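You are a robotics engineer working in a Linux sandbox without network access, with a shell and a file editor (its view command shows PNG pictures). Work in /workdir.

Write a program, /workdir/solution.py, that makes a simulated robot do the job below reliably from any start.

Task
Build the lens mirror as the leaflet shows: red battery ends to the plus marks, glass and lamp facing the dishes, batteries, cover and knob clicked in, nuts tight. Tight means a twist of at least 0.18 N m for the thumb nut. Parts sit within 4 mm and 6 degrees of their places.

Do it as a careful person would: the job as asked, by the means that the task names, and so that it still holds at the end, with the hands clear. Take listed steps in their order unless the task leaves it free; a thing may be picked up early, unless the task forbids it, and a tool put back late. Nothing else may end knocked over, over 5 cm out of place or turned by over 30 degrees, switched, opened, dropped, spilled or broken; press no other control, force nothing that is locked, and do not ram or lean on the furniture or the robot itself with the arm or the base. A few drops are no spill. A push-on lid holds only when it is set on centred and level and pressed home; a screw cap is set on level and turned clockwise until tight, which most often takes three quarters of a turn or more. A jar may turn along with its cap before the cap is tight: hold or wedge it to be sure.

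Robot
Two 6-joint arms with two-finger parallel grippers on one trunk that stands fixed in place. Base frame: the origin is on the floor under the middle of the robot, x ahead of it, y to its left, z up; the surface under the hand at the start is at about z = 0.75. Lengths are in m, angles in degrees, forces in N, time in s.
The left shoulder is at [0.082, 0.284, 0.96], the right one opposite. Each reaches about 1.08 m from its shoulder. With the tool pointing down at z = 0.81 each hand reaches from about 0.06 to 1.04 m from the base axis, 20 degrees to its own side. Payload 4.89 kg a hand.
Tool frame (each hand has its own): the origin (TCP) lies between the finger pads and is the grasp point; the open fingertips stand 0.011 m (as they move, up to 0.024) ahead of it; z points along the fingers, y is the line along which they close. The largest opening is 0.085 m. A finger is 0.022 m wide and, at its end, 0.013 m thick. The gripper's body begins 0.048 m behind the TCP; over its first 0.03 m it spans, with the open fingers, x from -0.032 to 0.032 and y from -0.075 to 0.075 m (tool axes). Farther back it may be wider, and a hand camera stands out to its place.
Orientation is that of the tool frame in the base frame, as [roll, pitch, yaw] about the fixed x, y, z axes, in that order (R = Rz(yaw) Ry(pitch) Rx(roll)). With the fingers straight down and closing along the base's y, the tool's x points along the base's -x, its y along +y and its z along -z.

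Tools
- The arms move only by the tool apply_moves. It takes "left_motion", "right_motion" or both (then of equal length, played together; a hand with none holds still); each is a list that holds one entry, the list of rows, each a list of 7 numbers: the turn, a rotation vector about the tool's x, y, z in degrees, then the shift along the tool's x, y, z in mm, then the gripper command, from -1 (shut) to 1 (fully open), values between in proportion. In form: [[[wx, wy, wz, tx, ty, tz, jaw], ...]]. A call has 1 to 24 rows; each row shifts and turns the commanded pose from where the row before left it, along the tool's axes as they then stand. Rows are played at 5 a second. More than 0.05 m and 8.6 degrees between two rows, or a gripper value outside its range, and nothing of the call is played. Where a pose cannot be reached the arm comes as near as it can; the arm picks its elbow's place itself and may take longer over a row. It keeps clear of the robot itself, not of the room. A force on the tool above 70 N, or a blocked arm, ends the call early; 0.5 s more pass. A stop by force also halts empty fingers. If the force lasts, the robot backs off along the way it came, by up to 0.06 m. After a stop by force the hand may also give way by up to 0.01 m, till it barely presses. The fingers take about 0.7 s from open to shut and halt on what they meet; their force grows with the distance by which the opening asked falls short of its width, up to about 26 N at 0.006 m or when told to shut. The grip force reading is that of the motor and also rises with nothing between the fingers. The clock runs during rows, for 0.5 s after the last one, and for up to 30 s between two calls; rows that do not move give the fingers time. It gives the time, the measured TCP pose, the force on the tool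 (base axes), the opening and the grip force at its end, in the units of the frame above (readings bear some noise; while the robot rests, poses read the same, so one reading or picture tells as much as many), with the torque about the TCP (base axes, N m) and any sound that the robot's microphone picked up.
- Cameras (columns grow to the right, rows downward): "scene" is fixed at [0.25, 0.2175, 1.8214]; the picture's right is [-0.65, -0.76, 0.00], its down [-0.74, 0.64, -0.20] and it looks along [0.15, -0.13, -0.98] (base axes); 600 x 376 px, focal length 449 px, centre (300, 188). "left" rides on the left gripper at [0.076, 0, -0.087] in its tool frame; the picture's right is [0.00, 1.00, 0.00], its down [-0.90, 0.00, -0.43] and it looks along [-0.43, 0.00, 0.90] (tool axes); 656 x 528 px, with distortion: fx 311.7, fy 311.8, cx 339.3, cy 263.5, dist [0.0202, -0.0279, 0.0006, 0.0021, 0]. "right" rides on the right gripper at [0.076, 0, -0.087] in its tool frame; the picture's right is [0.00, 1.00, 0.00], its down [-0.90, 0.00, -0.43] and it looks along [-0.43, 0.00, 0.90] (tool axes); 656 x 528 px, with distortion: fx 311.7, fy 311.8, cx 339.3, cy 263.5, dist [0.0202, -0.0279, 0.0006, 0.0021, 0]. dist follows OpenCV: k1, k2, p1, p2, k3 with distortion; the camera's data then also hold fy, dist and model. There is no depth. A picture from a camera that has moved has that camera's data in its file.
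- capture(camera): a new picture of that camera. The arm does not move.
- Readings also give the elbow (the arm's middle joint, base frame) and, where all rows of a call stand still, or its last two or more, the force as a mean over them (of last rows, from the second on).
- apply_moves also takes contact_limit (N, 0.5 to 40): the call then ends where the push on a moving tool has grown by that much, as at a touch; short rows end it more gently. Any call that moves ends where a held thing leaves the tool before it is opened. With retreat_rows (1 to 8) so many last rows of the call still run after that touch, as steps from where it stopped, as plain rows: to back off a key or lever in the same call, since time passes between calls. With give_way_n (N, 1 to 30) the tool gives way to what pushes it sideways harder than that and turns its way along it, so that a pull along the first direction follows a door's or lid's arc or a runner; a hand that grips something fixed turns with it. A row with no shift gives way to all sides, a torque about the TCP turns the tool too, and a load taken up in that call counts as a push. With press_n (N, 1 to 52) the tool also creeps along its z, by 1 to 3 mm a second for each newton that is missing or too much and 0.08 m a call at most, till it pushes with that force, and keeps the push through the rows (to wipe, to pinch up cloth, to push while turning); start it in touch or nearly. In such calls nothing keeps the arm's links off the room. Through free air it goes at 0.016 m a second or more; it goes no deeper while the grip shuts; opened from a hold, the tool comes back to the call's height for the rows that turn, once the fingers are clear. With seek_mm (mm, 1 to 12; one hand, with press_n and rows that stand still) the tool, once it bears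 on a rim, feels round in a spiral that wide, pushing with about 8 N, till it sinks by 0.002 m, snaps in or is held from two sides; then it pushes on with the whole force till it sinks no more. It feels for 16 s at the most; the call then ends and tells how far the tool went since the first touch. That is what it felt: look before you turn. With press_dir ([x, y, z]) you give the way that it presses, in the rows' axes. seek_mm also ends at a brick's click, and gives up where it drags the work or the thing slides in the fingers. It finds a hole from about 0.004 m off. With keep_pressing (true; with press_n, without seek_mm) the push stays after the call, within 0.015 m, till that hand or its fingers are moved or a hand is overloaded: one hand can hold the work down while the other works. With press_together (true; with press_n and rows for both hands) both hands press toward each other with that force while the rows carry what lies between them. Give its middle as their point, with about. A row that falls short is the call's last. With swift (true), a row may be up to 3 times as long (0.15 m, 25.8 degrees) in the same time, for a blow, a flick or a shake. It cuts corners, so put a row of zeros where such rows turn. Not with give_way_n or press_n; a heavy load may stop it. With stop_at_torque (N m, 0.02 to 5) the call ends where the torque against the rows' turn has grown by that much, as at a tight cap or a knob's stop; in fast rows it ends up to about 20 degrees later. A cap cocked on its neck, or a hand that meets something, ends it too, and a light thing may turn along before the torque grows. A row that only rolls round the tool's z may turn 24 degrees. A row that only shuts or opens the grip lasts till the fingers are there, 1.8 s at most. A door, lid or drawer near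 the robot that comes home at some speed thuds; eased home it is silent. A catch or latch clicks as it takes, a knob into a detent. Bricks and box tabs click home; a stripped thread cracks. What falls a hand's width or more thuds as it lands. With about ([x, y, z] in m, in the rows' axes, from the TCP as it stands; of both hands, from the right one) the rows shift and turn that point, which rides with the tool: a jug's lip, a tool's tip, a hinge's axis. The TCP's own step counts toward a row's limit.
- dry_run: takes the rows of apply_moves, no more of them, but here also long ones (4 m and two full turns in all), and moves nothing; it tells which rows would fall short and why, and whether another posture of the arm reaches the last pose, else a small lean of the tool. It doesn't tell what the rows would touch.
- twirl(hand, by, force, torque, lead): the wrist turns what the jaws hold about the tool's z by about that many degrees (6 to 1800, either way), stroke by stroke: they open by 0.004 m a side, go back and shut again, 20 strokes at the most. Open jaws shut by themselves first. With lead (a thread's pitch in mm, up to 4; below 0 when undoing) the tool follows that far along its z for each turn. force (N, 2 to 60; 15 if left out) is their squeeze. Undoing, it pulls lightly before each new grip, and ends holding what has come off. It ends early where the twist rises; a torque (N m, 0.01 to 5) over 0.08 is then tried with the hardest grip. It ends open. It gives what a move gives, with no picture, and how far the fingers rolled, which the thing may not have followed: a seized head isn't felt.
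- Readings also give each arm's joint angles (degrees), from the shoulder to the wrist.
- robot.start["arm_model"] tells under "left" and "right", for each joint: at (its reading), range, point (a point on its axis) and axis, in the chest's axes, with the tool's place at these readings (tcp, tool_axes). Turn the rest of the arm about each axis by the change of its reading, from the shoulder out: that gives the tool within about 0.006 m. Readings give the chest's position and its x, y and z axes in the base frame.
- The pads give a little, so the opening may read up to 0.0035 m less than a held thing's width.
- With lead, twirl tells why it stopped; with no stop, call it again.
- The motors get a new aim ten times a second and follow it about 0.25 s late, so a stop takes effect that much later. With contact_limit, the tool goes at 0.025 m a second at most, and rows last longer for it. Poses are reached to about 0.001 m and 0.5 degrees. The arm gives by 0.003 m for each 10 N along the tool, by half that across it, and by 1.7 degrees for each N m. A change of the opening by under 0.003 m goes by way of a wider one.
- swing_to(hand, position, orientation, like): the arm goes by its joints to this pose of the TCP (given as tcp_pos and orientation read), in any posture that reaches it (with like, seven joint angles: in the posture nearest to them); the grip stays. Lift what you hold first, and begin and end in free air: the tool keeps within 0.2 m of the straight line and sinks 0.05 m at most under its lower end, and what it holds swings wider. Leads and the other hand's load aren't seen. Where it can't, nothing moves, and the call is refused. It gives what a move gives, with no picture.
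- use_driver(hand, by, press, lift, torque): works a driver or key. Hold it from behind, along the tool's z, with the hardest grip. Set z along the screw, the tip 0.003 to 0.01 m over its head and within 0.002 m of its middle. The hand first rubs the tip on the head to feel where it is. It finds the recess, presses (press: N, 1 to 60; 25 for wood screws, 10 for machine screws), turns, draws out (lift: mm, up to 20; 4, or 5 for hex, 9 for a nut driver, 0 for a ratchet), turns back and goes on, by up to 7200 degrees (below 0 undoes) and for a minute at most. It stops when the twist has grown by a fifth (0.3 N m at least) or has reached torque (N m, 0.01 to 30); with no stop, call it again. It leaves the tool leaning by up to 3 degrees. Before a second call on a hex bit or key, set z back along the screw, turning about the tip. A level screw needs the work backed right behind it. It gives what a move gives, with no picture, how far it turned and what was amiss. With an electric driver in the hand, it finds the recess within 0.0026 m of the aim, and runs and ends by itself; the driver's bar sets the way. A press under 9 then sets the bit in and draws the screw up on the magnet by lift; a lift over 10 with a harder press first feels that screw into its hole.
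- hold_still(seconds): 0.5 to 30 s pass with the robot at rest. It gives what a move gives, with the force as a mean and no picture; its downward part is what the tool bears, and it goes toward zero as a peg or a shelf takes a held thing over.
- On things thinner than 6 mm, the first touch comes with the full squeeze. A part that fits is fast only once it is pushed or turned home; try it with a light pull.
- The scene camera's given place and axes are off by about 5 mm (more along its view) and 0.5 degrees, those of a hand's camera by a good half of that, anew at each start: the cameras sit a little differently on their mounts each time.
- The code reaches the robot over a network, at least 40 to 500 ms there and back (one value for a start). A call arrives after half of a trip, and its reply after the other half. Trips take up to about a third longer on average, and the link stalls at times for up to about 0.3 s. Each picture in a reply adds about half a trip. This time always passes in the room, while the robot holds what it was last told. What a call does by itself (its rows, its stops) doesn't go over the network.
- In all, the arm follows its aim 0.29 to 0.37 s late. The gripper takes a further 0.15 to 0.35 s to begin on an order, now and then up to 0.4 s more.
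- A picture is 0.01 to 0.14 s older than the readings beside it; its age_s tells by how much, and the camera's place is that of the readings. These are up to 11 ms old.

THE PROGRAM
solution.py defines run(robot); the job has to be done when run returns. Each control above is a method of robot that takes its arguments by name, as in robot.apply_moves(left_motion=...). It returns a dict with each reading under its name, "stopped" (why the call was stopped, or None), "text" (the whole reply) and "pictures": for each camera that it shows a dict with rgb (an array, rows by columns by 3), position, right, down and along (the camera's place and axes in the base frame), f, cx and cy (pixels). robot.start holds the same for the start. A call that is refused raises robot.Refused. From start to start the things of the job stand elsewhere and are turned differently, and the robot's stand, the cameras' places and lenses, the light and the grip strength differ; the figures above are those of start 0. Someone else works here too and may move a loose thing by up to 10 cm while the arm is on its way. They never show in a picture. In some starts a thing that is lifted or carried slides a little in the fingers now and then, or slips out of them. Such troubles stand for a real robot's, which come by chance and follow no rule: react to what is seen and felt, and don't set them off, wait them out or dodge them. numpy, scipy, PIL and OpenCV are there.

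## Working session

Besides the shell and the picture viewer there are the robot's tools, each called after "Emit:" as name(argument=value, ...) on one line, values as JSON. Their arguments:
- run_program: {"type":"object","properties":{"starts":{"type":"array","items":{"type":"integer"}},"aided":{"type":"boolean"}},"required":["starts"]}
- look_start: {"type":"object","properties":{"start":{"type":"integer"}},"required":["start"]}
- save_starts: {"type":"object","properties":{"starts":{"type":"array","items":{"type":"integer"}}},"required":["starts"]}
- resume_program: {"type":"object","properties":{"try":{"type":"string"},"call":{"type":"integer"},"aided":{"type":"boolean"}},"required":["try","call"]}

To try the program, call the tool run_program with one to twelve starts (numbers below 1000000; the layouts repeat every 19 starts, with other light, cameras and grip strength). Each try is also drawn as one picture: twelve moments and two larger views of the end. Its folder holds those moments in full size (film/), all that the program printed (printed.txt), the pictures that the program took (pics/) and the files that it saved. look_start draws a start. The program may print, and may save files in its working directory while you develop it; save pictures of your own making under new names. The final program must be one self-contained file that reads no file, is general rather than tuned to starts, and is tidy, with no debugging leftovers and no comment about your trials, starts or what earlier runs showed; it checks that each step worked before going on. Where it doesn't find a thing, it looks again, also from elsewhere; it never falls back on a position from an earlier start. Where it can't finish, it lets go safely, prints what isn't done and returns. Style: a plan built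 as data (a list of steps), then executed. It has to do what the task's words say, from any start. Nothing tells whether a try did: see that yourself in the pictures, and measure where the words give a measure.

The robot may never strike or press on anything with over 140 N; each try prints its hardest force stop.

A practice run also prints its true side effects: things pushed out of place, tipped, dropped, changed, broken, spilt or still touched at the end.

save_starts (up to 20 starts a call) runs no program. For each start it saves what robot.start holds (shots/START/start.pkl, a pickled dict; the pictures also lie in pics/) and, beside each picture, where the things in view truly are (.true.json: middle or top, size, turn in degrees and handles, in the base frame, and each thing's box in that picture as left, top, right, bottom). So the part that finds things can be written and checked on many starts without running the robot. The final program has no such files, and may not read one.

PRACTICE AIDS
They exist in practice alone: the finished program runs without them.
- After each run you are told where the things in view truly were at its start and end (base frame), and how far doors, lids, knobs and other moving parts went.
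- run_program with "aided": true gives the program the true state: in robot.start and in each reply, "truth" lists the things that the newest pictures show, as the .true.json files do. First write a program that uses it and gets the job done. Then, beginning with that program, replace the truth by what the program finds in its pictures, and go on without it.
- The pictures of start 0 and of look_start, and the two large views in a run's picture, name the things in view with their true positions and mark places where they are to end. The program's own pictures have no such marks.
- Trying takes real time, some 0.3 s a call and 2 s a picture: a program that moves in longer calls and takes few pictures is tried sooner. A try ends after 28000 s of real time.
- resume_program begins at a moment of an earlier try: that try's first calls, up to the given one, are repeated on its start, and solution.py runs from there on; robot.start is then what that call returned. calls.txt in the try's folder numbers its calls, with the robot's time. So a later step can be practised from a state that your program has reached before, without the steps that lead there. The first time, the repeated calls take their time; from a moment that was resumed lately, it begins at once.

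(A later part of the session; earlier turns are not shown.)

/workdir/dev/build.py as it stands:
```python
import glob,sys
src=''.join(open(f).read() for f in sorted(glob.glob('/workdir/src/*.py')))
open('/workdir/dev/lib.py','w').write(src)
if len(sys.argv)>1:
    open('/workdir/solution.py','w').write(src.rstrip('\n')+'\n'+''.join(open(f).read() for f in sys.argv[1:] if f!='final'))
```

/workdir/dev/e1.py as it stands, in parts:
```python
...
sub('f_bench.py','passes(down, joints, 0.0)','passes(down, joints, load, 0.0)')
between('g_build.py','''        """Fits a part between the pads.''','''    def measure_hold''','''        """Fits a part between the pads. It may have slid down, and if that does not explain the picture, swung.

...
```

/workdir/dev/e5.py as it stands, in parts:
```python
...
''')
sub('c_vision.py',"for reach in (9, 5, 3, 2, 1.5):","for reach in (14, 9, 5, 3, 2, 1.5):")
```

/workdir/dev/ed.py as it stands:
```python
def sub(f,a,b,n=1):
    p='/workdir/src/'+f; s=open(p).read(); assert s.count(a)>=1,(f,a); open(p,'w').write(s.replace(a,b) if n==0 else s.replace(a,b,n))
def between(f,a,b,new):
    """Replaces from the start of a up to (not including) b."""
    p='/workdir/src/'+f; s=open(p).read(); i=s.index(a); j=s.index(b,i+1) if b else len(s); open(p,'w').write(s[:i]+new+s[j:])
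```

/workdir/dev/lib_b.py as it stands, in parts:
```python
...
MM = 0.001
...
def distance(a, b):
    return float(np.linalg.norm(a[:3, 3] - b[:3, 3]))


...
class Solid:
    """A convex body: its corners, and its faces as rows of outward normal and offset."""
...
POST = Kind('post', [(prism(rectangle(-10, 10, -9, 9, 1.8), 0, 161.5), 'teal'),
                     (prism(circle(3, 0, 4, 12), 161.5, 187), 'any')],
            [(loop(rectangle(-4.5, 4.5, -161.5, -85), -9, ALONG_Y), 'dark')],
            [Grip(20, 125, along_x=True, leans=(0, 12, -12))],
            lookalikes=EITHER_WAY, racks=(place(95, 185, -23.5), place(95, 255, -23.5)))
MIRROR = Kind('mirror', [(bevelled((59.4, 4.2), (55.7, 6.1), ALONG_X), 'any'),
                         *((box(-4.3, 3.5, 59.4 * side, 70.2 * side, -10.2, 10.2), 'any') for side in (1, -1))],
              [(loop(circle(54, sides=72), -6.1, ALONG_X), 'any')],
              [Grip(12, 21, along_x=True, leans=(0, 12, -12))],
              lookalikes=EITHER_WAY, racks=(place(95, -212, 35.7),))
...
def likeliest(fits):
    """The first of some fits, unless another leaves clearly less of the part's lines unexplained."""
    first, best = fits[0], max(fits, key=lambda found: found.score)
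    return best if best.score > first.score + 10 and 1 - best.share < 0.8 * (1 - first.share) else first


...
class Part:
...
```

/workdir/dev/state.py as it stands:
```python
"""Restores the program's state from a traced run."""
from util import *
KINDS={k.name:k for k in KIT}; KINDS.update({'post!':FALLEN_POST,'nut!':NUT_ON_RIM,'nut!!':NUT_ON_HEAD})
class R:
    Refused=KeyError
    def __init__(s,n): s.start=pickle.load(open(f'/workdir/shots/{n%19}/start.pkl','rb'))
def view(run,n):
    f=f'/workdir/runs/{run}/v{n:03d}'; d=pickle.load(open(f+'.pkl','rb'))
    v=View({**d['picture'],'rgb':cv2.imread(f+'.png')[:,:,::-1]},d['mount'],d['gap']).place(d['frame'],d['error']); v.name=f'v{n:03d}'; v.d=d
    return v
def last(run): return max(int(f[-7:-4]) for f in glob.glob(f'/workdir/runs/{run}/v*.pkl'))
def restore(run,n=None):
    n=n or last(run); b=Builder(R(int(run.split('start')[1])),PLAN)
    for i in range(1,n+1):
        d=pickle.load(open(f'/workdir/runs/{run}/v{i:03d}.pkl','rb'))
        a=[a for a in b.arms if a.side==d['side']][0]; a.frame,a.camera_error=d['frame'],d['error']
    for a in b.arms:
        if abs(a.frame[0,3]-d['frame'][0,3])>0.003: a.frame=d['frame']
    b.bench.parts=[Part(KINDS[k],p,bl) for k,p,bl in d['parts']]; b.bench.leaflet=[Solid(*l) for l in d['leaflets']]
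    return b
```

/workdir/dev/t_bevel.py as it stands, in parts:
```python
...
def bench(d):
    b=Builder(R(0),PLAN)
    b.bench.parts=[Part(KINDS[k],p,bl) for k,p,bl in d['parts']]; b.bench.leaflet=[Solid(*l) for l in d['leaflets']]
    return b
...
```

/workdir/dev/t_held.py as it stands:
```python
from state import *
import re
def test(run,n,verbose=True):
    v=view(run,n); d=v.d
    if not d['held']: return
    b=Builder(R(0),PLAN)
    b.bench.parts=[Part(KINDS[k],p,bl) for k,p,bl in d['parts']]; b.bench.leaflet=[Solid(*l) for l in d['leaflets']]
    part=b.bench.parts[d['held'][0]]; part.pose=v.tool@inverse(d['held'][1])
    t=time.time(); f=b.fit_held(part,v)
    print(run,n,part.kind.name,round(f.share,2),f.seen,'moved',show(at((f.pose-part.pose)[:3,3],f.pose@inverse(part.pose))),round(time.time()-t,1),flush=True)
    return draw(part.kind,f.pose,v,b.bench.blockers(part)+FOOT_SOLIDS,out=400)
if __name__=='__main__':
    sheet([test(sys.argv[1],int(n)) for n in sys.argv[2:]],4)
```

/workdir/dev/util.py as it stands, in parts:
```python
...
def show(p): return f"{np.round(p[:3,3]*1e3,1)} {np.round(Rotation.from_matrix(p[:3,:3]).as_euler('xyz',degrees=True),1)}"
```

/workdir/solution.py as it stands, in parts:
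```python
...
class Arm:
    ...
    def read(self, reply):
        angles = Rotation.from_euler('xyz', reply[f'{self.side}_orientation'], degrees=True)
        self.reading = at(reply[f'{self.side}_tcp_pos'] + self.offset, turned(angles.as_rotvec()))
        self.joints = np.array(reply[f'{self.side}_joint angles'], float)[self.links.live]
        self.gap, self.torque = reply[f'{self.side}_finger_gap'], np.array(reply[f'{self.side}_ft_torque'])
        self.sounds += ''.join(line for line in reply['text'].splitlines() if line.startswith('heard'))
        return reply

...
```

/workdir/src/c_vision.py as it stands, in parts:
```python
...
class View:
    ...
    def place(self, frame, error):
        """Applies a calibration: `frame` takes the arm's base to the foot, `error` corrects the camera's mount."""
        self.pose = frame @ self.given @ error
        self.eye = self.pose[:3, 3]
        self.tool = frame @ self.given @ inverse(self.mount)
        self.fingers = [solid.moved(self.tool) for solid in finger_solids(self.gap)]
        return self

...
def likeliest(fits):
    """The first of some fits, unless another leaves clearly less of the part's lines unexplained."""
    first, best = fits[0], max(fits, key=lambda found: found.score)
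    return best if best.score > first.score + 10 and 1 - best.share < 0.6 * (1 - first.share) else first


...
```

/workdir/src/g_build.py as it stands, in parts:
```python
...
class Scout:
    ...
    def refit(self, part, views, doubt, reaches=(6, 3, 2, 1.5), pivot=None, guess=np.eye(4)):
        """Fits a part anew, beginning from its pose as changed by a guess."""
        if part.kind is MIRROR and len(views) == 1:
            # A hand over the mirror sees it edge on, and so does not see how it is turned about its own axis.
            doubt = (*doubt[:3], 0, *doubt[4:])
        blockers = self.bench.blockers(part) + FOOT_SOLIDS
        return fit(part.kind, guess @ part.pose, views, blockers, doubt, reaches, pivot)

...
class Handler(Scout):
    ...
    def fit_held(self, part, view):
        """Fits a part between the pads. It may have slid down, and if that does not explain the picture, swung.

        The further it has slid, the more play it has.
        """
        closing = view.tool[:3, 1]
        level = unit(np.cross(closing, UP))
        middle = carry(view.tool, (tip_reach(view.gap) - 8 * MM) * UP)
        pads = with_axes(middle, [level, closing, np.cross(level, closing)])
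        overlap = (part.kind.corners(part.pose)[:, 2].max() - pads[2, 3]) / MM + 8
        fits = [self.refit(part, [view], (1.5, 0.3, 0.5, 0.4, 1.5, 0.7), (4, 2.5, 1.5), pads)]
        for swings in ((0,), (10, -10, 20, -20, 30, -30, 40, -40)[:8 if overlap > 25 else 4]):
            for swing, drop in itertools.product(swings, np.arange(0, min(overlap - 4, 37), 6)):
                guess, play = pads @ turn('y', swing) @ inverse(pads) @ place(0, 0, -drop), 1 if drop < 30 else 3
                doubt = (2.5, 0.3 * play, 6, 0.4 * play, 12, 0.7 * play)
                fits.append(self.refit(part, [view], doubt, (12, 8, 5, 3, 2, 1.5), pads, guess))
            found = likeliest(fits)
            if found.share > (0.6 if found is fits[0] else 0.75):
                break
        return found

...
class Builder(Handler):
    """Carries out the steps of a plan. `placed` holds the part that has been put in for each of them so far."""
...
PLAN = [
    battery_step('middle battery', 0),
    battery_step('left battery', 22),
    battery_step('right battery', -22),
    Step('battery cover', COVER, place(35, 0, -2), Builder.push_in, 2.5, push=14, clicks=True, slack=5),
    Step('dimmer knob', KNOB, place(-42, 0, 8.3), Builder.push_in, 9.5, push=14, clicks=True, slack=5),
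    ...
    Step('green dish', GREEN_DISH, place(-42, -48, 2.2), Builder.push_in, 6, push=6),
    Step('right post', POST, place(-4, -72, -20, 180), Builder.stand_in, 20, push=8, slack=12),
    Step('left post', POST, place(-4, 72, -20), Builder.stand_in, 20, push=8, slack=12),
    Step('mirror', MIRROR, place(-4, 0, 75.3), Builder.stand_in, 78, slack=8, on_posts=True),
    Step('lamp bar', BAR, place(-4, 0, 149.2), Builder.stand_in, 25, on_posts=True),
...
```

```bash
cd /workdir/dev; grep -n -A42 "pic v043" ../runs/020_start43/trace.txt | cut -c1-220; python t_held.py 020_start43 44 45; ls -t ../tmp | head -3
```

```text
328:[282 518]    pic v043 right drift 0.35
329-[282 518]   FIT knob ['v043'] 2 [59] [46] 0.78 [-132.3,-357.3,-25.3] [10.6,-2.8,0.5] moved [-0.1,-0.1,-0.1] [-0.8,-0.8,-0.1] 
330-[283 520]    . r apply 3  [-132.0, -364.9, 37.3] [-174.2, 14.8, 47.9] f [-0.2, -0.7, 0.0] tz 0.0 gap 0.0341 
331-[284 522]    . r apply 3  [-131.8, -364.3, 36.3] [-174.5, 14.1, 47.3] f [-0.3, -0.1, -0.2] tz -0.04 gap 0.0341 
332-[285 523]    . r apply 3  [-131.7, -365.0, 37.5] [-174.3, 14.6, 47.8] f [0.9, -0.1, 0.7] tz -0.02 gap 0.0341 
333-[286 525]    . r apply 3  [-131.8, -365.0, 37.6] [-174.3, 14.6, 47.8] f [1.0, -0.4, 0.6] tz -0.01 gap 0.0341 
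334-[287 528]    . r apply 12 {'contact_limit': 6} [-128.8, -358.0, -2.7] [-174.4, 14.1, 47.3] f [-0.6, -0.2, -1.0] tz 0.0 gap 0.0341 
335-[288 529]    . r apply 3  [-129.5, -357.8, -2.9] [-174.6, 14.6, 47.8] f [0.0, 0.4, 0.7] tz -0.02 gap 0.0341 
336-[289 531]    . r apply 3  [-130.3, -357.5, -1.9] [-174.6, 14.6, 47.8] f [0.4, -0.2, -0.4] tz 0.03 gap 0.0341 
337-[290 532]    . r apply 3  [-129.9, -358.0, -1.8] [-174.1, 14.4, 47.4] f [0.6, -0.5, 0.0] tz -0.02 gap 0.0341 
338-[291 534]    . r apply 3  [-129.3, -358.1, -2.5] [-174.0, 14.4, 47.9] f [-0.3, 0.0, -0.2] tz 0.0 gap 0.0341 
339-[292 535]    . r apply 1  [-129.3, -358.1, -2.4] [-174.0, 14.4, 47.9] f [0.9, 0.4, 0.6] tz 0.01 gap 0.0223 
340-[293 538]    . r apply 7 {'contact_limit': 12} [-129.6, -358.0, 27.3] [-174.0, 14.4, 47.9] f [-0.2, 0.3, -0.1] tz -0.02 gap 0.0223 
341-[293 538]  LIFTED knob
342-[295 543]    . r apply 20  [-44.1, 4.0, 56.3] [-179.8, 24.3, 119.8] f [1.0, -0.7, -0.5] tz -0.05 top 29 gap 0.0223 
343-[296 543]    pic v044 right drift 0.35
344-[296 543]   FIT knob ['v044'] 1.5 [44] [25] 0.57 [-42.2,-0.2,33.8] [-0.1,0.4,74.6] moved [-0.3,0.6,-0.1] [-0.1,-0.1,-0.0] 
345-[296 543]   HELD 0.75 [44] [-42.0,-0.4,33.9] [-4.0,4.3,74.5] 0.0 
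346-[296 543]   HOLD slid 1.5 [1.8,1.9,22.8] [-180.0,18.3,45.0] frame [422.5,-70.7,783.1] [0.0,0.0,0.0]
347-[297 545]    . r apply 5 {'contact_limit': 8} [-42.8, 2.5, 44.4] [179.9, 18.4, 120.0] f [-0.4, 0.0, -0.5] tz -0.01 gap 0.0223 
348-[298 547]    . r apply 3  [-43.0, 1.6, 43.3] [179.9, 18.4, 120.1] f [0.1, 0.7, -0.3] tz 0.01 gap 0.0223 
349-[299 548]    . r apply 3  [-43.9, 2.0, 43.4] [-179.8, 18.0, 120.2] f [0.1, -0.3, 0.0] tz -0.02 gap 0.0223 
350-[300 550]    . r apply 3  [-43.4, 2.8, 44.3] [-179.8, 18.1, 120.2] f [0.3, 0.7, 0.4] tz -0.02 gap 0.0223 
351-[301 551]    . r apply 3  [-44.0, 2.2, 43.5] [179.9, 18.4, 120.1] f [0.2, -0.6, 0.9] tz -0.01 gap 0.0223 
352-[302 551]    pic v045 right drift 0.55
353-[302 551]   FIT knob ['v045'] 1.5 [44] [37] 0.84 [-42.7,-0.3,20.5] [-0.3,0.2,75.0] moved [-0.0,0.1,0.0] [-0.2,-0.1,-0.0] 
354-[302 551]   HELD 0.84 [44] [-42.7,-0.3,20.5] [-0.3,0.2,75.0] 0.0 
355-[302 551]   HOLD slid 0.2 [1.5,1.8,22.8] [-179.9,18.0,45.0] frame [422.6,-70.9,783.1] [0.0,0.0,0.0]
356-[303 553]    . r apply 3  [-43.1, 1.8, 43.4] [-179.8, 18.0, 120.2] f [1.3, -0.5, -0.1] tz 0.0 gap 0.0223 
357-[304 555]    . r apply 10 {'contact_limit': 2.5} [-43.6, 2.0, 39.6] [-179.7, 18.0, 120.2] f [-0.8, -0.4, -0.8] tz 0.02 gap 0.0223 ['stopped in row 7 (right hand): TOUCH']
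358-[305 557]    . r apply 6 {'press_n': 14} [-43.6, 2.5, 31.5] [-179.5, 18.0, 120.3] f [-4.0, -1.2, 12.7] tz -0.05 gap 0.0223 
359-[305 557]   height 0.49
360-[306 560]    . r apply 6 {'press_n': 14, 'seek_mm': 3} [-43.9, 2.6, 31.7] [-179.1, 18.0, 120.5] f [-0.2, 0.3, 1.3] tz 0.02 gap 0.0222 ['the right tool went since the first touch: [-0.0003, 0.0, 0.0002]', 'heard: snap
361-[306 560]   height 0.69
362-[306 560]   height 0.69
363-[307 561]    . r apply 1  [-44.0, 2.6, 31.6] [-179.1, 18.0, 120.4] f [0.0, -0.6, -0.6] tz 0.03 gap 0.0269 
364-[308 563]    . r apply 6 {'contact_limit': 12} [-43.7, 2.7, 54.8] [-179.2, 18.0, 120.4] f [1.3, 0.8, 1.0] tz 0.01 gap 0.0269 
365-[310 565]    . r apply 6  [-46.1, 6.4, 95.1] [179.7, -0.1, 119.9] f [-0.2, -0.4, 0.2] tz -0.01 gap 0.0269 
366-[311 567]    . r apply 1  [-46.1, 6.3, 95.0] [179.7, -0.1, 119.9] f [0.5, 0.2, 0.0] tz -0.01 gap 0.0851 
367-[312 567]    pic v046 right drift 0.53
368-[314 572]    . r apply 18  [-48.7, -3.2, 95.3] [-179.8, -0.1, -149.9] f [0.1, 0.3, 0.0] tz 0.0 gap 0.0851 
369-[315 572]    pic v047 right drift 0.15
370-[315 572]   FIT knob ['v046', 'v047'] 2 [48, 48] [40, 41] 0.84 [-42.1,0.0,8.5] [0.4,0.4,75.1] moved [0.7,-0.5,0.2] [0.1,-0.2,-0.0] 
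020_start43 44 knob 0.79 [43] moved [ 1.1 -1.5 -1.6] [-13.8  -7.8   1. ] 0.2
020_start43 45 knob 0.84 [44] moved [-0.   0.1  0. ] [-0.2 -0.1 -0. ] 0.1
a.png
reg_lib.pkl
reg_lib_b.pkl
```

```bash
cd /workdir/dev; python - <<'E'
from ed import *
sub('c_vision.py',"1 - best.share < 0.6 * (1 - first.share)","1 - best.share < 0.8 * (1 - first.share)")
sub('g_build.py',"""        for swings in ((0,), (10, -10, 20, -20, 30, -30, 40, -40)[:8 if overlap > 25 else 4]):
""","""        tall = overlap > 25
        for swings in ((0,), (10, -10, 20, -20, 30, -30, 40, -40)[:8 if tall else 4]):
""")
sub('g_build.py',"if found.share > (0.6 if found is fits[0] else 0.75):","if found.share > (0.75 if tall and found is not fits[0] else 0.6):")
sub('g_build.py',"push=8, slack=12)","push=8, slack=10)",0)
E
python build.py; cat t_plan.py | head -40; cat > t_insp.py <<'E'
from state import *
import re,sys,lib
for run in sys.argv[1:]:
    seen=set()
    for l in open(f'/workdir/runs/{run}/trace.txt'):
        m=re.search(r"FIT (.*?) \[(.*?)\] (\S+) ",l)
        if not m or m[3] not in('2','0.3') or m[2] in seen: continue
        ns=[int(x) for x in re.findall(r'v(\d+)',m[2])]
        if len(ns)!=2: continue
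        seen.add(m[2])
        V=[view(run,n) for n in ns]; d=V[-1].d
        b=Builder(R(0),PLAN); b.bench.parts=[Part(KINDS[k],p,bl) for k,p,bl in d['parts']]; b.bench.leaflet=[Solid(*l) for l in d['leaflets']]
        pose=np.array(eval(re.search(r"\] [\d.]+ (\[.*?\]) ",l)[1]))*MM
        p=min([p for p in b.bench.parts if p.kind.name==m[1]],key=lambda p:np.linalg.norm(p.pose[:3,3]-pose))
        doubt=(0.3,0.3,2,2,2,2) if p.kind is POST else (2,)*6
        fs=[b.refit(p,V,doubt,guess=place(0,0,h)) for h in (0,-6,6)]
        f=likeliest(fs)
        if p.kind is MIRROR: print('   M',run,ns,round(f.share,2),show(f.pose))
        if f is not fs[0] and distance(f.pose,fs[0].pose)>1*MM: print(run,ns,m[1],round(fs[0].share,2),show(fs[0].pose),round(f.share,2),show(f.pose),flush=True)
E
(python t_insp.py $(ls ../runs | grep 020_)  > ../tmp/a.txt 2>&1 & python t_insp.py $(ls ../runs | grep 018_)  > ../tmp/b.txt 2>&1; wait); cat ../tmp/a.txt ../tmp/b.txt
```

```text
from state import *
from fake import jump,route
cases=[(15,55,POST),(7,55,POST),(16,92,BAR),(1,85,BAR),(15,254,BAR)]
for s,n,kind in [cases[int(i)] for i in sys.argv[1:]]:
    run=f'014_start{s}'; b=restore(run,n); V=[view(run,i) for i in range(n,n+3)]
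    b.bench.astray[kind]=Part(kind,shift(0,0,1)); old=list(b.bench.parts)
    b.search_for(kind,V); p=[p for p in b.bench.parts if p not in old][0]
    for a in b.arms: jump(a,a.home)
    b.placed={st:q for st in PLAN for q in old if q.built and st.met_by(q)}
    step=[st for st in PLAN if st.kind is kind][0]
    aims=b.bench.free_spots(p,righting=True) if p.kind.righted else b.seats(step)
    print('==',s,n,show(p.pose),len(aims))
    for A in (aims,()) if os.environ.get("G") else ():
        t=time.time(); G=list(itertools.islice(b.bench.grasps(b.arms,[p],A),2))
        print('  grasps',bool(A),round(time.time()-t),[(g.arm.side,g.grip.width,g.grip.builds,show(g.hold),round(angle_between(-(p.pose@g.hold)[:3,2],UP))) for g in G])
    t=time.time(); N=list(itertools.islice(b.bench.nudges(b.arms,p),0,15,5)); print('  nudges',round(time.time()-t))
    for a,f,l in N: print('     ',a.side,show(f),np.round((l-f)[:3,3]*1e3), 'tips',np.round(carry(f,np.array([0,0,tip_reach(0)]))*1e3))
Traceback (most recent call last):
  File "/workdir/dev/t_insp.py", line 14, in <module>
    p=min([p for p in b.bench.parts if p.kind.name==m[1]],key=lambda p:np.linalg.norm(p.pose[:3,3]-pose))
  File "/workdir/dev/t_insp.py", line 14, in <lambda>
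    p=min([p for p in b.bench.parts if p.kind.name==m[1]],key=lambda p:np.linalg.norm(p.pose[:3,3]-pose))
                                                                                      ~~~~~~~~~~~~^~~~~
ValueError: operands could not be broadcast together with shapes (3,) (2,) 
Traceback (most recent call last):
  File "/workdir/dev/t_insp.py", line 14, in <module>
    p=min([p for p in b.bench.parts if p.kind.name==m[1]],key=lambda p:np.linalg.norm(p.pose[:3,3]-pose))
  File "/workdir/dev/t_insp.py", line 14, in <lambda>
    p=min([p for p in b.bench.parts if p.kind.name==m[1]],key=lambda p:np.linalg.norm(p.pose[:3,3]-pose))
                                                                                      ~~~~~~~~~~~~^~~~~
ValueError: operands could not be broadcast together with shapes (3,) (2,) 
```

```bash
cd /workdir/dev; sed -i 's/re.search(r"\\] \[\\d.\]+ (\\\[.\*?\\\]) ",l)\[1\]/re.search(r"(\\[[-\\d.,]+\\]) \\[[-\\d.,]+\\] moved",l)[1]/' t_insp.py; grep -n "pose=np" t_insp.py; (python t_insp.py $(ls ../runs | grep 020_)  > ../tmp/a.txt 2>&1 & python t_insp.py $(ls ../runs | grep 018_)  > ../tmp/b.txt 2>&1; wait); cat ../tmp/a.txt ../tmp/b.txt; cat fake.py
```

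```text
13:        pose=np.array(eval(re.search(r"(\[[-\d.,]+\]) \[[-\d.,]+\] moved",l)[1]))*MM
   M 020_start43 [71, 72] 0.83 [-2.8 -0.1 77.2] [-0.4 -0.2  0.2]
   M 020_start44 [81, 82] 0.85 [-3.1  0.8 77.2] [ 0.5 -0.5 -0. ]
   M 020_start45 [66, 67] 0.86 [-3.1 -0.2 76.7] [-0.  -0.5  0.2]
   M 020_start46 [67, 68] 0.89 [-2.8  1.2 76.8] [ 0.5 -0.7  0.1]
   M 020_start47 [74, 75] 0.88 [-3.8  0.  76.4] [ 0.3 -0.4  0. ]
   M 020_start48 [76, 77] 0.87 [-2.6  0.3 77.1] [-0.1 -0.5  0.2]
   M 020_start49 [71, 72] 0.89 [-3.5  0.1 76.9] [ 0.  -0.5 -0.1]
   M 020_start50 [70, 71] 0.85 [-3.6 -1.  76.7] [-0.4 -0.4  0.1]
   M 020_start51 [120, 121] 0.33 [-73.4 498.1  18.5] [  42.5  -17.8 -177.7]
   M 020_start51 [139, 140] 0.19 [-93.3  79.9  27.3] [28.5 20.2 -0.2]
   M 020_start52 [71, 72] 0.8 [-3.4  0.7 76.7] [-0.4 -0.5 -0.4]
   M 020_start53 [67, 68] 0.8 [-3.7 -1.2 75.8] [ 0.2 -0.7  0. ]
   M 020_start54 [67, 68] 0.91 [-3.6  0.4 76.9] [-0.1 -0.4  0.5]
   M 018_start31 [70, 71] 0.83 [-2.6 -0.3 75.9] [ 0.6 -0.6 -0. ]
   M 018_start32 [73, 74] 0.87 [-3.5  1.  77.2] [-0.3 -0.3  0.2]
   M 018_start33 [74, 75] 0.82 [-3.4 -0.5 76.3] [ 0.4 -0.5 -0.1]
   M 018_start34 [68, 69] 0.81 [-2.8 -1.3 76.1] [-0.4 -0.8 -0. ]
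   M 018_start35 [69, 70] 0.75 [-3.3 -1.  76.9] [ 0.1 -0.2  0.1]
   M 018_start36 [65, 66] 0.93 [-3.1  0.1 75.9] [-0.  -0.6 -0.1]
   M 018_start37 [71, 72] 0.87 [-3.3 -0.2 76.9] [-0.1 -0.5  0.1]
   M 018_start38 [68, 69] 0.85 [-2.8 -0.1 76.5] [-0.5 -0.9  0. ]
   M 018_start39 [83, 84] 0.93 [-3.5  0.3 77. ] [-0.1 -0.4  0.1]
   M 018_start40 [67, 68] 0.89 [-3.6  0.2 76.7] [-0.1 -0.2 -0.1]
   M 018_start41 [67, 68] 0.91 [-3.5 -1.4 76.9] [-0.1 -0.5 -0.1]
   M 018_start42 [95, 96] 0.86 [-2.6 -0.5 76.5] [-0.2 -0.6  0.1]
"""A kinematic stand-in for the robot, to check the planning offline on the true layouts."""
from util import *
import json
KN={'battery':BATTERY,'battery cover':COVER,'dimmer knob':KNOB,'lens dish':BLUE_DISH,'grooved post':POST,'round mirror':MIRROR,'lamp bar':BAR,'thumb nut':NUT}
def layout(s):
    T={}
    for f in glob.glob(f'/workdir/shots/{s}/pics/*.true.json'):
        d=json.load(open(f)); d=d if isinstance(d,list) else [v for v in d.values() if isinstance(v,list) and v and isinstance(v[0],dict)][0]
        for t in d: T[(t['name'],tuple(t['centre']))]=t
    return list(T.values())
class R:
    Refused=KeyError
    def __init__(s,n): s.start=pickle.load(open(f'/workdir/shots/{n}/start.pkl','rb'))
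def builder(n):
    T=layout(n); F=[np.array(t['centre'])+([0.0004,0.0004,0.0085] if t['name']=='mirror foot' else [0.0004-0.01,0.0004,0.0175]) for t in T if t['name'] in('mirror foot','mirror board')]; F=(F+[np.array(t['centre'])-[0.095,-0.212,0.0357] for t in T if t['name']=='round mirror'])[0]
    b=Builder(R(n),PLAN); dishes=[BLUE_DISH,GREEN_DISH]
    for a in b.arms: a.frame=shift(*-F)
    b.bench.parts=[Part(k,r) for k in KIT for r in k.racks]
    for t in T:
        if t['name']=='mirror leaflet':
            b.bench.leaflet=[box(-4,15,-240,240,-150,160,shift(*(t['centre']-F))@turn('z',t['yaw']+90)@turn('y',26)@shift(-0.03))]
        k=KN.get(t['name'])
        if k and not k.racks:
            if k is BLUE_DISH: k=dishes.pop()
            c=k.corners(); m=(c.min(0)+c.max(0))/2; p=t['centre']-F
            W=ways_to_lie(k,shift(*p)@turn('z',t['yaw']+90)); P=min(W,key=lambda w:abs(angle_between(w[:3,2],UP)-t['tilt']*(t['tilt']<40)))
            if k is BATTERY and p[2]>-0.0215: P=W[0]
            b.bench.parts.append(Part(k,at(p-P[:3,:3]@m,P)))
    return b
def jump(arm,pose):
    arm.joints=arm.joints_for(pose); arm.reading=inverse(arm.frame)@pose
def route(b,*a):
    r=next(b.bench.routes(*a),None)
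    if r is None: raise Trouble('no way')
    return r
if __name__=='__main__':
  for n in map(int,sys.argv[1:]):
    try: b=builder(n)
    except IndexError: print(n,'no foot'); continue
    out=[]; t0=time.time()
    for a in b.arms: jump(a,a.home)
    for step in PLAN:
        try:
            if not b.bench.loose(step.kind): out.append(step.name+' MISSING'); continue
            P=b.bench.loose(step.kind); g=next(b.bench.grasps(b.arms,P,b.seats(step,step.release)),None); ok=bool(g); g=g or next(b.bench.grasps(b.arms,P),None)
            if not g: raise Trouble('no room '+show(P[0].pose))
            a=g.arm; a.opening=g.opening
            lean=angle_between(-g.hold[:3,2],UP); tool=g.part.pose@g.hold
            gap=b.bench.gaps(a,tool,a.joints_for(tool),g.opening,[o for o in b.bench.obstacles(g.part) if o is not TABLE and o is not BOARD]).min(initial=0.012)
            route(b,a,g.part.pose@raised(g.hold,APPROACH)); jump(a,raised(tool,0.03))
            note=f"{a.side[0]}{'' if ok else ' STAGE'}{f' lean{lean:.0f}' if lean>1 else ''}{' narrow' if g.opening<(g.grip.width+7)*MM else ''}{f' gap{gap*1e3:.0f}' if gap<0.006 else ''}{' w%d'%g.grip.width if g.grip is not step.kind.grips[0] else ''}"
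            if ok:
                S=next(b.bench.good_seats(g,b.seats(step),step.release*MM))
                goal=raised(S,(step.entry+18+6*(step.kind is NUT))*MM)@g.hold; c=route(b,a,goal,g); jump(a,goal)
                note+=f" h{max(step.kind.corners(p@inverse(g.hold))[:,2].min() for p in c)*1e3:.0f}"
            else: b.bench.free_spots(g.part)
            g.part.pose=step.seat; g.part.built=True; b.placed[step]=g.part
            v=next(b.bench.viewpoints(a,carry(g.part.pose,g.part.kind.skin[::9]),[TABLE],[])); route(b,a,v); jump(a,v); route(b,a,a.home)
            out.append(step.kind.name[:5]+':'+note)
        except Trouble as e: out.append(f'{step.name} !!{e}'); p=b.bench.loose(step.kind)[0]; p.pose=step.seat; p.built=True; b.placed[step]=p
    print(n,round(time.time()-t0),' | '.join(out),flush=True)
```

```bash
cd /workdir/dev; python - <<'E'
from ed import *
sub('g_build.py',"place(-4, 0, 75.3)","place(-4, 0, 76.2)")
E
python build.py; sed -i 's/goal=raised(S,(step.entry+18+6\*(step.kind is NUT))\*MM)@g.hold;/goal=raised(S,(step.entry+18+6*(step.kind is NUT))*MM+g.leeway)@g.hold; hs=next(b.bench.hoists(g,goal),None) if step.kind in (MIRROR,BAR,NUT) else 0; note+=f" lw{g.leeway*1e3:.0f}"+(" NOHOIST" if hs is None else "");/' fake.py; (python fake.py 0 1 2 3 4 5 6 7 8 9  > ../tmp/a.txt 2>&1 & python fake.py 10 11 12 13 14 15 16 17 18  > ../tmp/b.txt 2>&1; wait); cat ../tmp/a.txt ../tmp/b.txt | sed 's/.*| post/post/' | cut -c1-250; cat ../tmp/a.txt ../tmp/b.txt | grep -o "post:[^|]*| post:[^|]*" | sort | uniq -c
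```

```text
Still running in the background as job /tmp/bash_jobs.1000/4d57e1611ab9 (pid 3627).
```

```bash
cat /workdir/tmp/a.txt /workdir/tmp/b.txt
```

```text
0 87 batte:l lw0 h19 | batte:l lw0 h19 | batte:r lean12 narrow gap1 lw0 h19 | cover:l lean24 lw0 h19 | knob:r lw0 h29 | blue :r lw0 h19 | green:r lw0 h19 | post:l lw25 h43 | post:l lw25 h43 | mirro:r lw25 h157 | lamp :r lw0 h185 | nut:r lw0 h185 | nut:l lw0 h185
1 105 batte:l lean12 gap6 lw0 h52 | batte:l lean36 gap4 lw0 h19 | batte:l lean24 gap1 lw0 h19 | cover:l lw0 h19 | knob:r lean24 lw0 h29 | blue :r lw0 h19 | green:r lw0 h19 | post:l lw25 h43 | post:l lw25 h43 | mirro:r lw25 h157 | lamp :r lw0 h185 | nut:l lw0 h185 | nut:l lean24 lw0 h185
2 91 batte:l lean12 lw0 h92 | batte:l narrow gap5 lw0 h19 | batte:l lean12 gap5 lw0 h19 | cover:l lean12 lw0 h18 | knob:r lw0 h29 | blue :r lw0 h19 | green:l lw0 h19 | post:l lw25 h43 | post:l lw25 h43 | mirro:r lw25 h157 | lamp :r lw0 h185 | nut:l lw0 h185 | nut:r lw0 h185
3 81 batte:l lw0 h19 | batte:l lean12 lw0 h19 | batte:l lean36 lw0 h92 | cover:l lw0 h19 | knob:r lean12 lw0 h29 | blue :r lean12 lw0 h19 | green:l lw0 h19 | post:l lw25 h43 | post:l lw25 h43 | mirro:r lw25 h157 | lamp :r lw0 h185 | nut:r lw0 h185 | nut:l lean12 lw0 h185
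4 81 batte:l lw0 h19 | batte:l lean24 lw0 h19 | batte:l lean36 lw0 h92 | cover:l lean12 lw0 h18 | knob:r lean12 lw0 h29 | blue :r lean12 lw0 h19 | green:r lw0 h19 | post:l lw25 h43 | post:l lw25 h43 | mirro:r lw25 h157 | lamp :r lw0 h185 | nut:l lw0 h185 | nut:r lw0 h185
5 71 batte:r lw0 h19 | batte:l lean12 lw0 h32 | batte:l lean24 gap2 lw0 h19 | cover:l lean12 lw0 h19 | knob:r lean12 lw0 h29 | blue :r lw0 h19 | green:r lw0 h19 | post:l lw25 h43 | post:l lw25 h43 | mirro:r lw25 h157 | lamp :r lw0 h185 | nut:l lw0 h185 | nut:l lw0 h185
10 85 batte:l lean12 lw0 h52 | batte:r lean12 lw0 h19 | batte:l STAGE w50 | cover:r lw0 h19 | knob:r lw0 h29 | blue :r lw0 h19 | green:r lw0 h35 | post:l lw25 h43 | post:l lw25 h43 | mirro:r lw25 h157 | lamp :r lw0 h185 | nut:l lw0 h185 | nut:l lw0 h185
11 126 batte:l lw0 h19 | batte:r lw0 h19 | batte:l lean12 lw0 h19 | cover:l lw0 h72 | dimmer knob !!no room [ 142.7 -191.4  -21.1] [20.  -4.6 97.2] | blue :r lw0 h19 | green:r lw0 h19 | post:l lw25 h43 | post:l lw25 h43 | mirro:r lw25 h157 | lamp :r lw0 h185 | nut:l lw0 h185 | nut:l gap4 lw0 h185
12 87 batte:l lean12 gap5 lw0 h19 | batte:l lean12 lw0 h20 | batte:l STAGE lean24 gap4 w50 | cover:l lean12 lw0 h18 | knob:r lw0 h29 | blue :r lw0 h19 | green:r lw0 h32 | post:l lw25 h43 | post:l lw25 h43 | mirro:r lw25 h157 | lamp :r lw0 h185 | nut:l lw0 h185 | nut:l lean12 lw0 h185
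13 85 batte:l lw0 h19 | batte:r lean24 lw0 h19 | batte:r lean12 narrow gap1 lw0 h19 | cover:l lw0 h19 | knob:r lean12 lw0 h29 | blue :r lw0 h19 | green:r lean12 lw0 h19 | post:l lw25 h43 | post:l lw25 h43 | mirro:r lw25 h157 | lamp :r narrow lw0 h185 | nut:l lw0 h185 | nut:r lw0 h185
14 90 batte:l lean12 lw0 h19 | batte:l lean12 gap5 lw0 h19 | batte:l STAGE lean24 gap3 w50 | cover:l lw0 h19 | knob:r lean12 lw0 h29 | blue :r lw0 h19 | green:r lw0 h19 | post:l lw25 h43 | post:l lw25 h43 | mirro:r lw25 h157 | lamp :r lw0 h185 | nut:l lw0 h185 | nut:r lean12 lw0 h185
15 82 batte:r lw0 h19 | batte:l lw0 h19 | batte:l lean12 lw0 h52 | cover:l lw0 h32 | knob:l lean12 lw0 h29 | blue :l lw0 h19 | green:r lean12 lw0 h19 | post:l lw25 h43 | post:l lw25 h43 | mirro:r lw25 h157 | lamp :r lw0 h185 | nut:l lw0 h185 | nut:l lean12 lw0 h185
```

```bash
kill -- -$(cat /tmp/bash_jobs.1000/4d57e1611ab9/pid); cd /workdir/dev; awk 'length>120' ../src/*.py; python build.py trace.py; cp -r ../src ../backup/src_021; python -m pyflakes ../solution.py 2>&1 | head; python -c "import ast;ast.parse(open('/workdir/solution.py').read())"
```

```text
python3.13: No module named pyflakes
```

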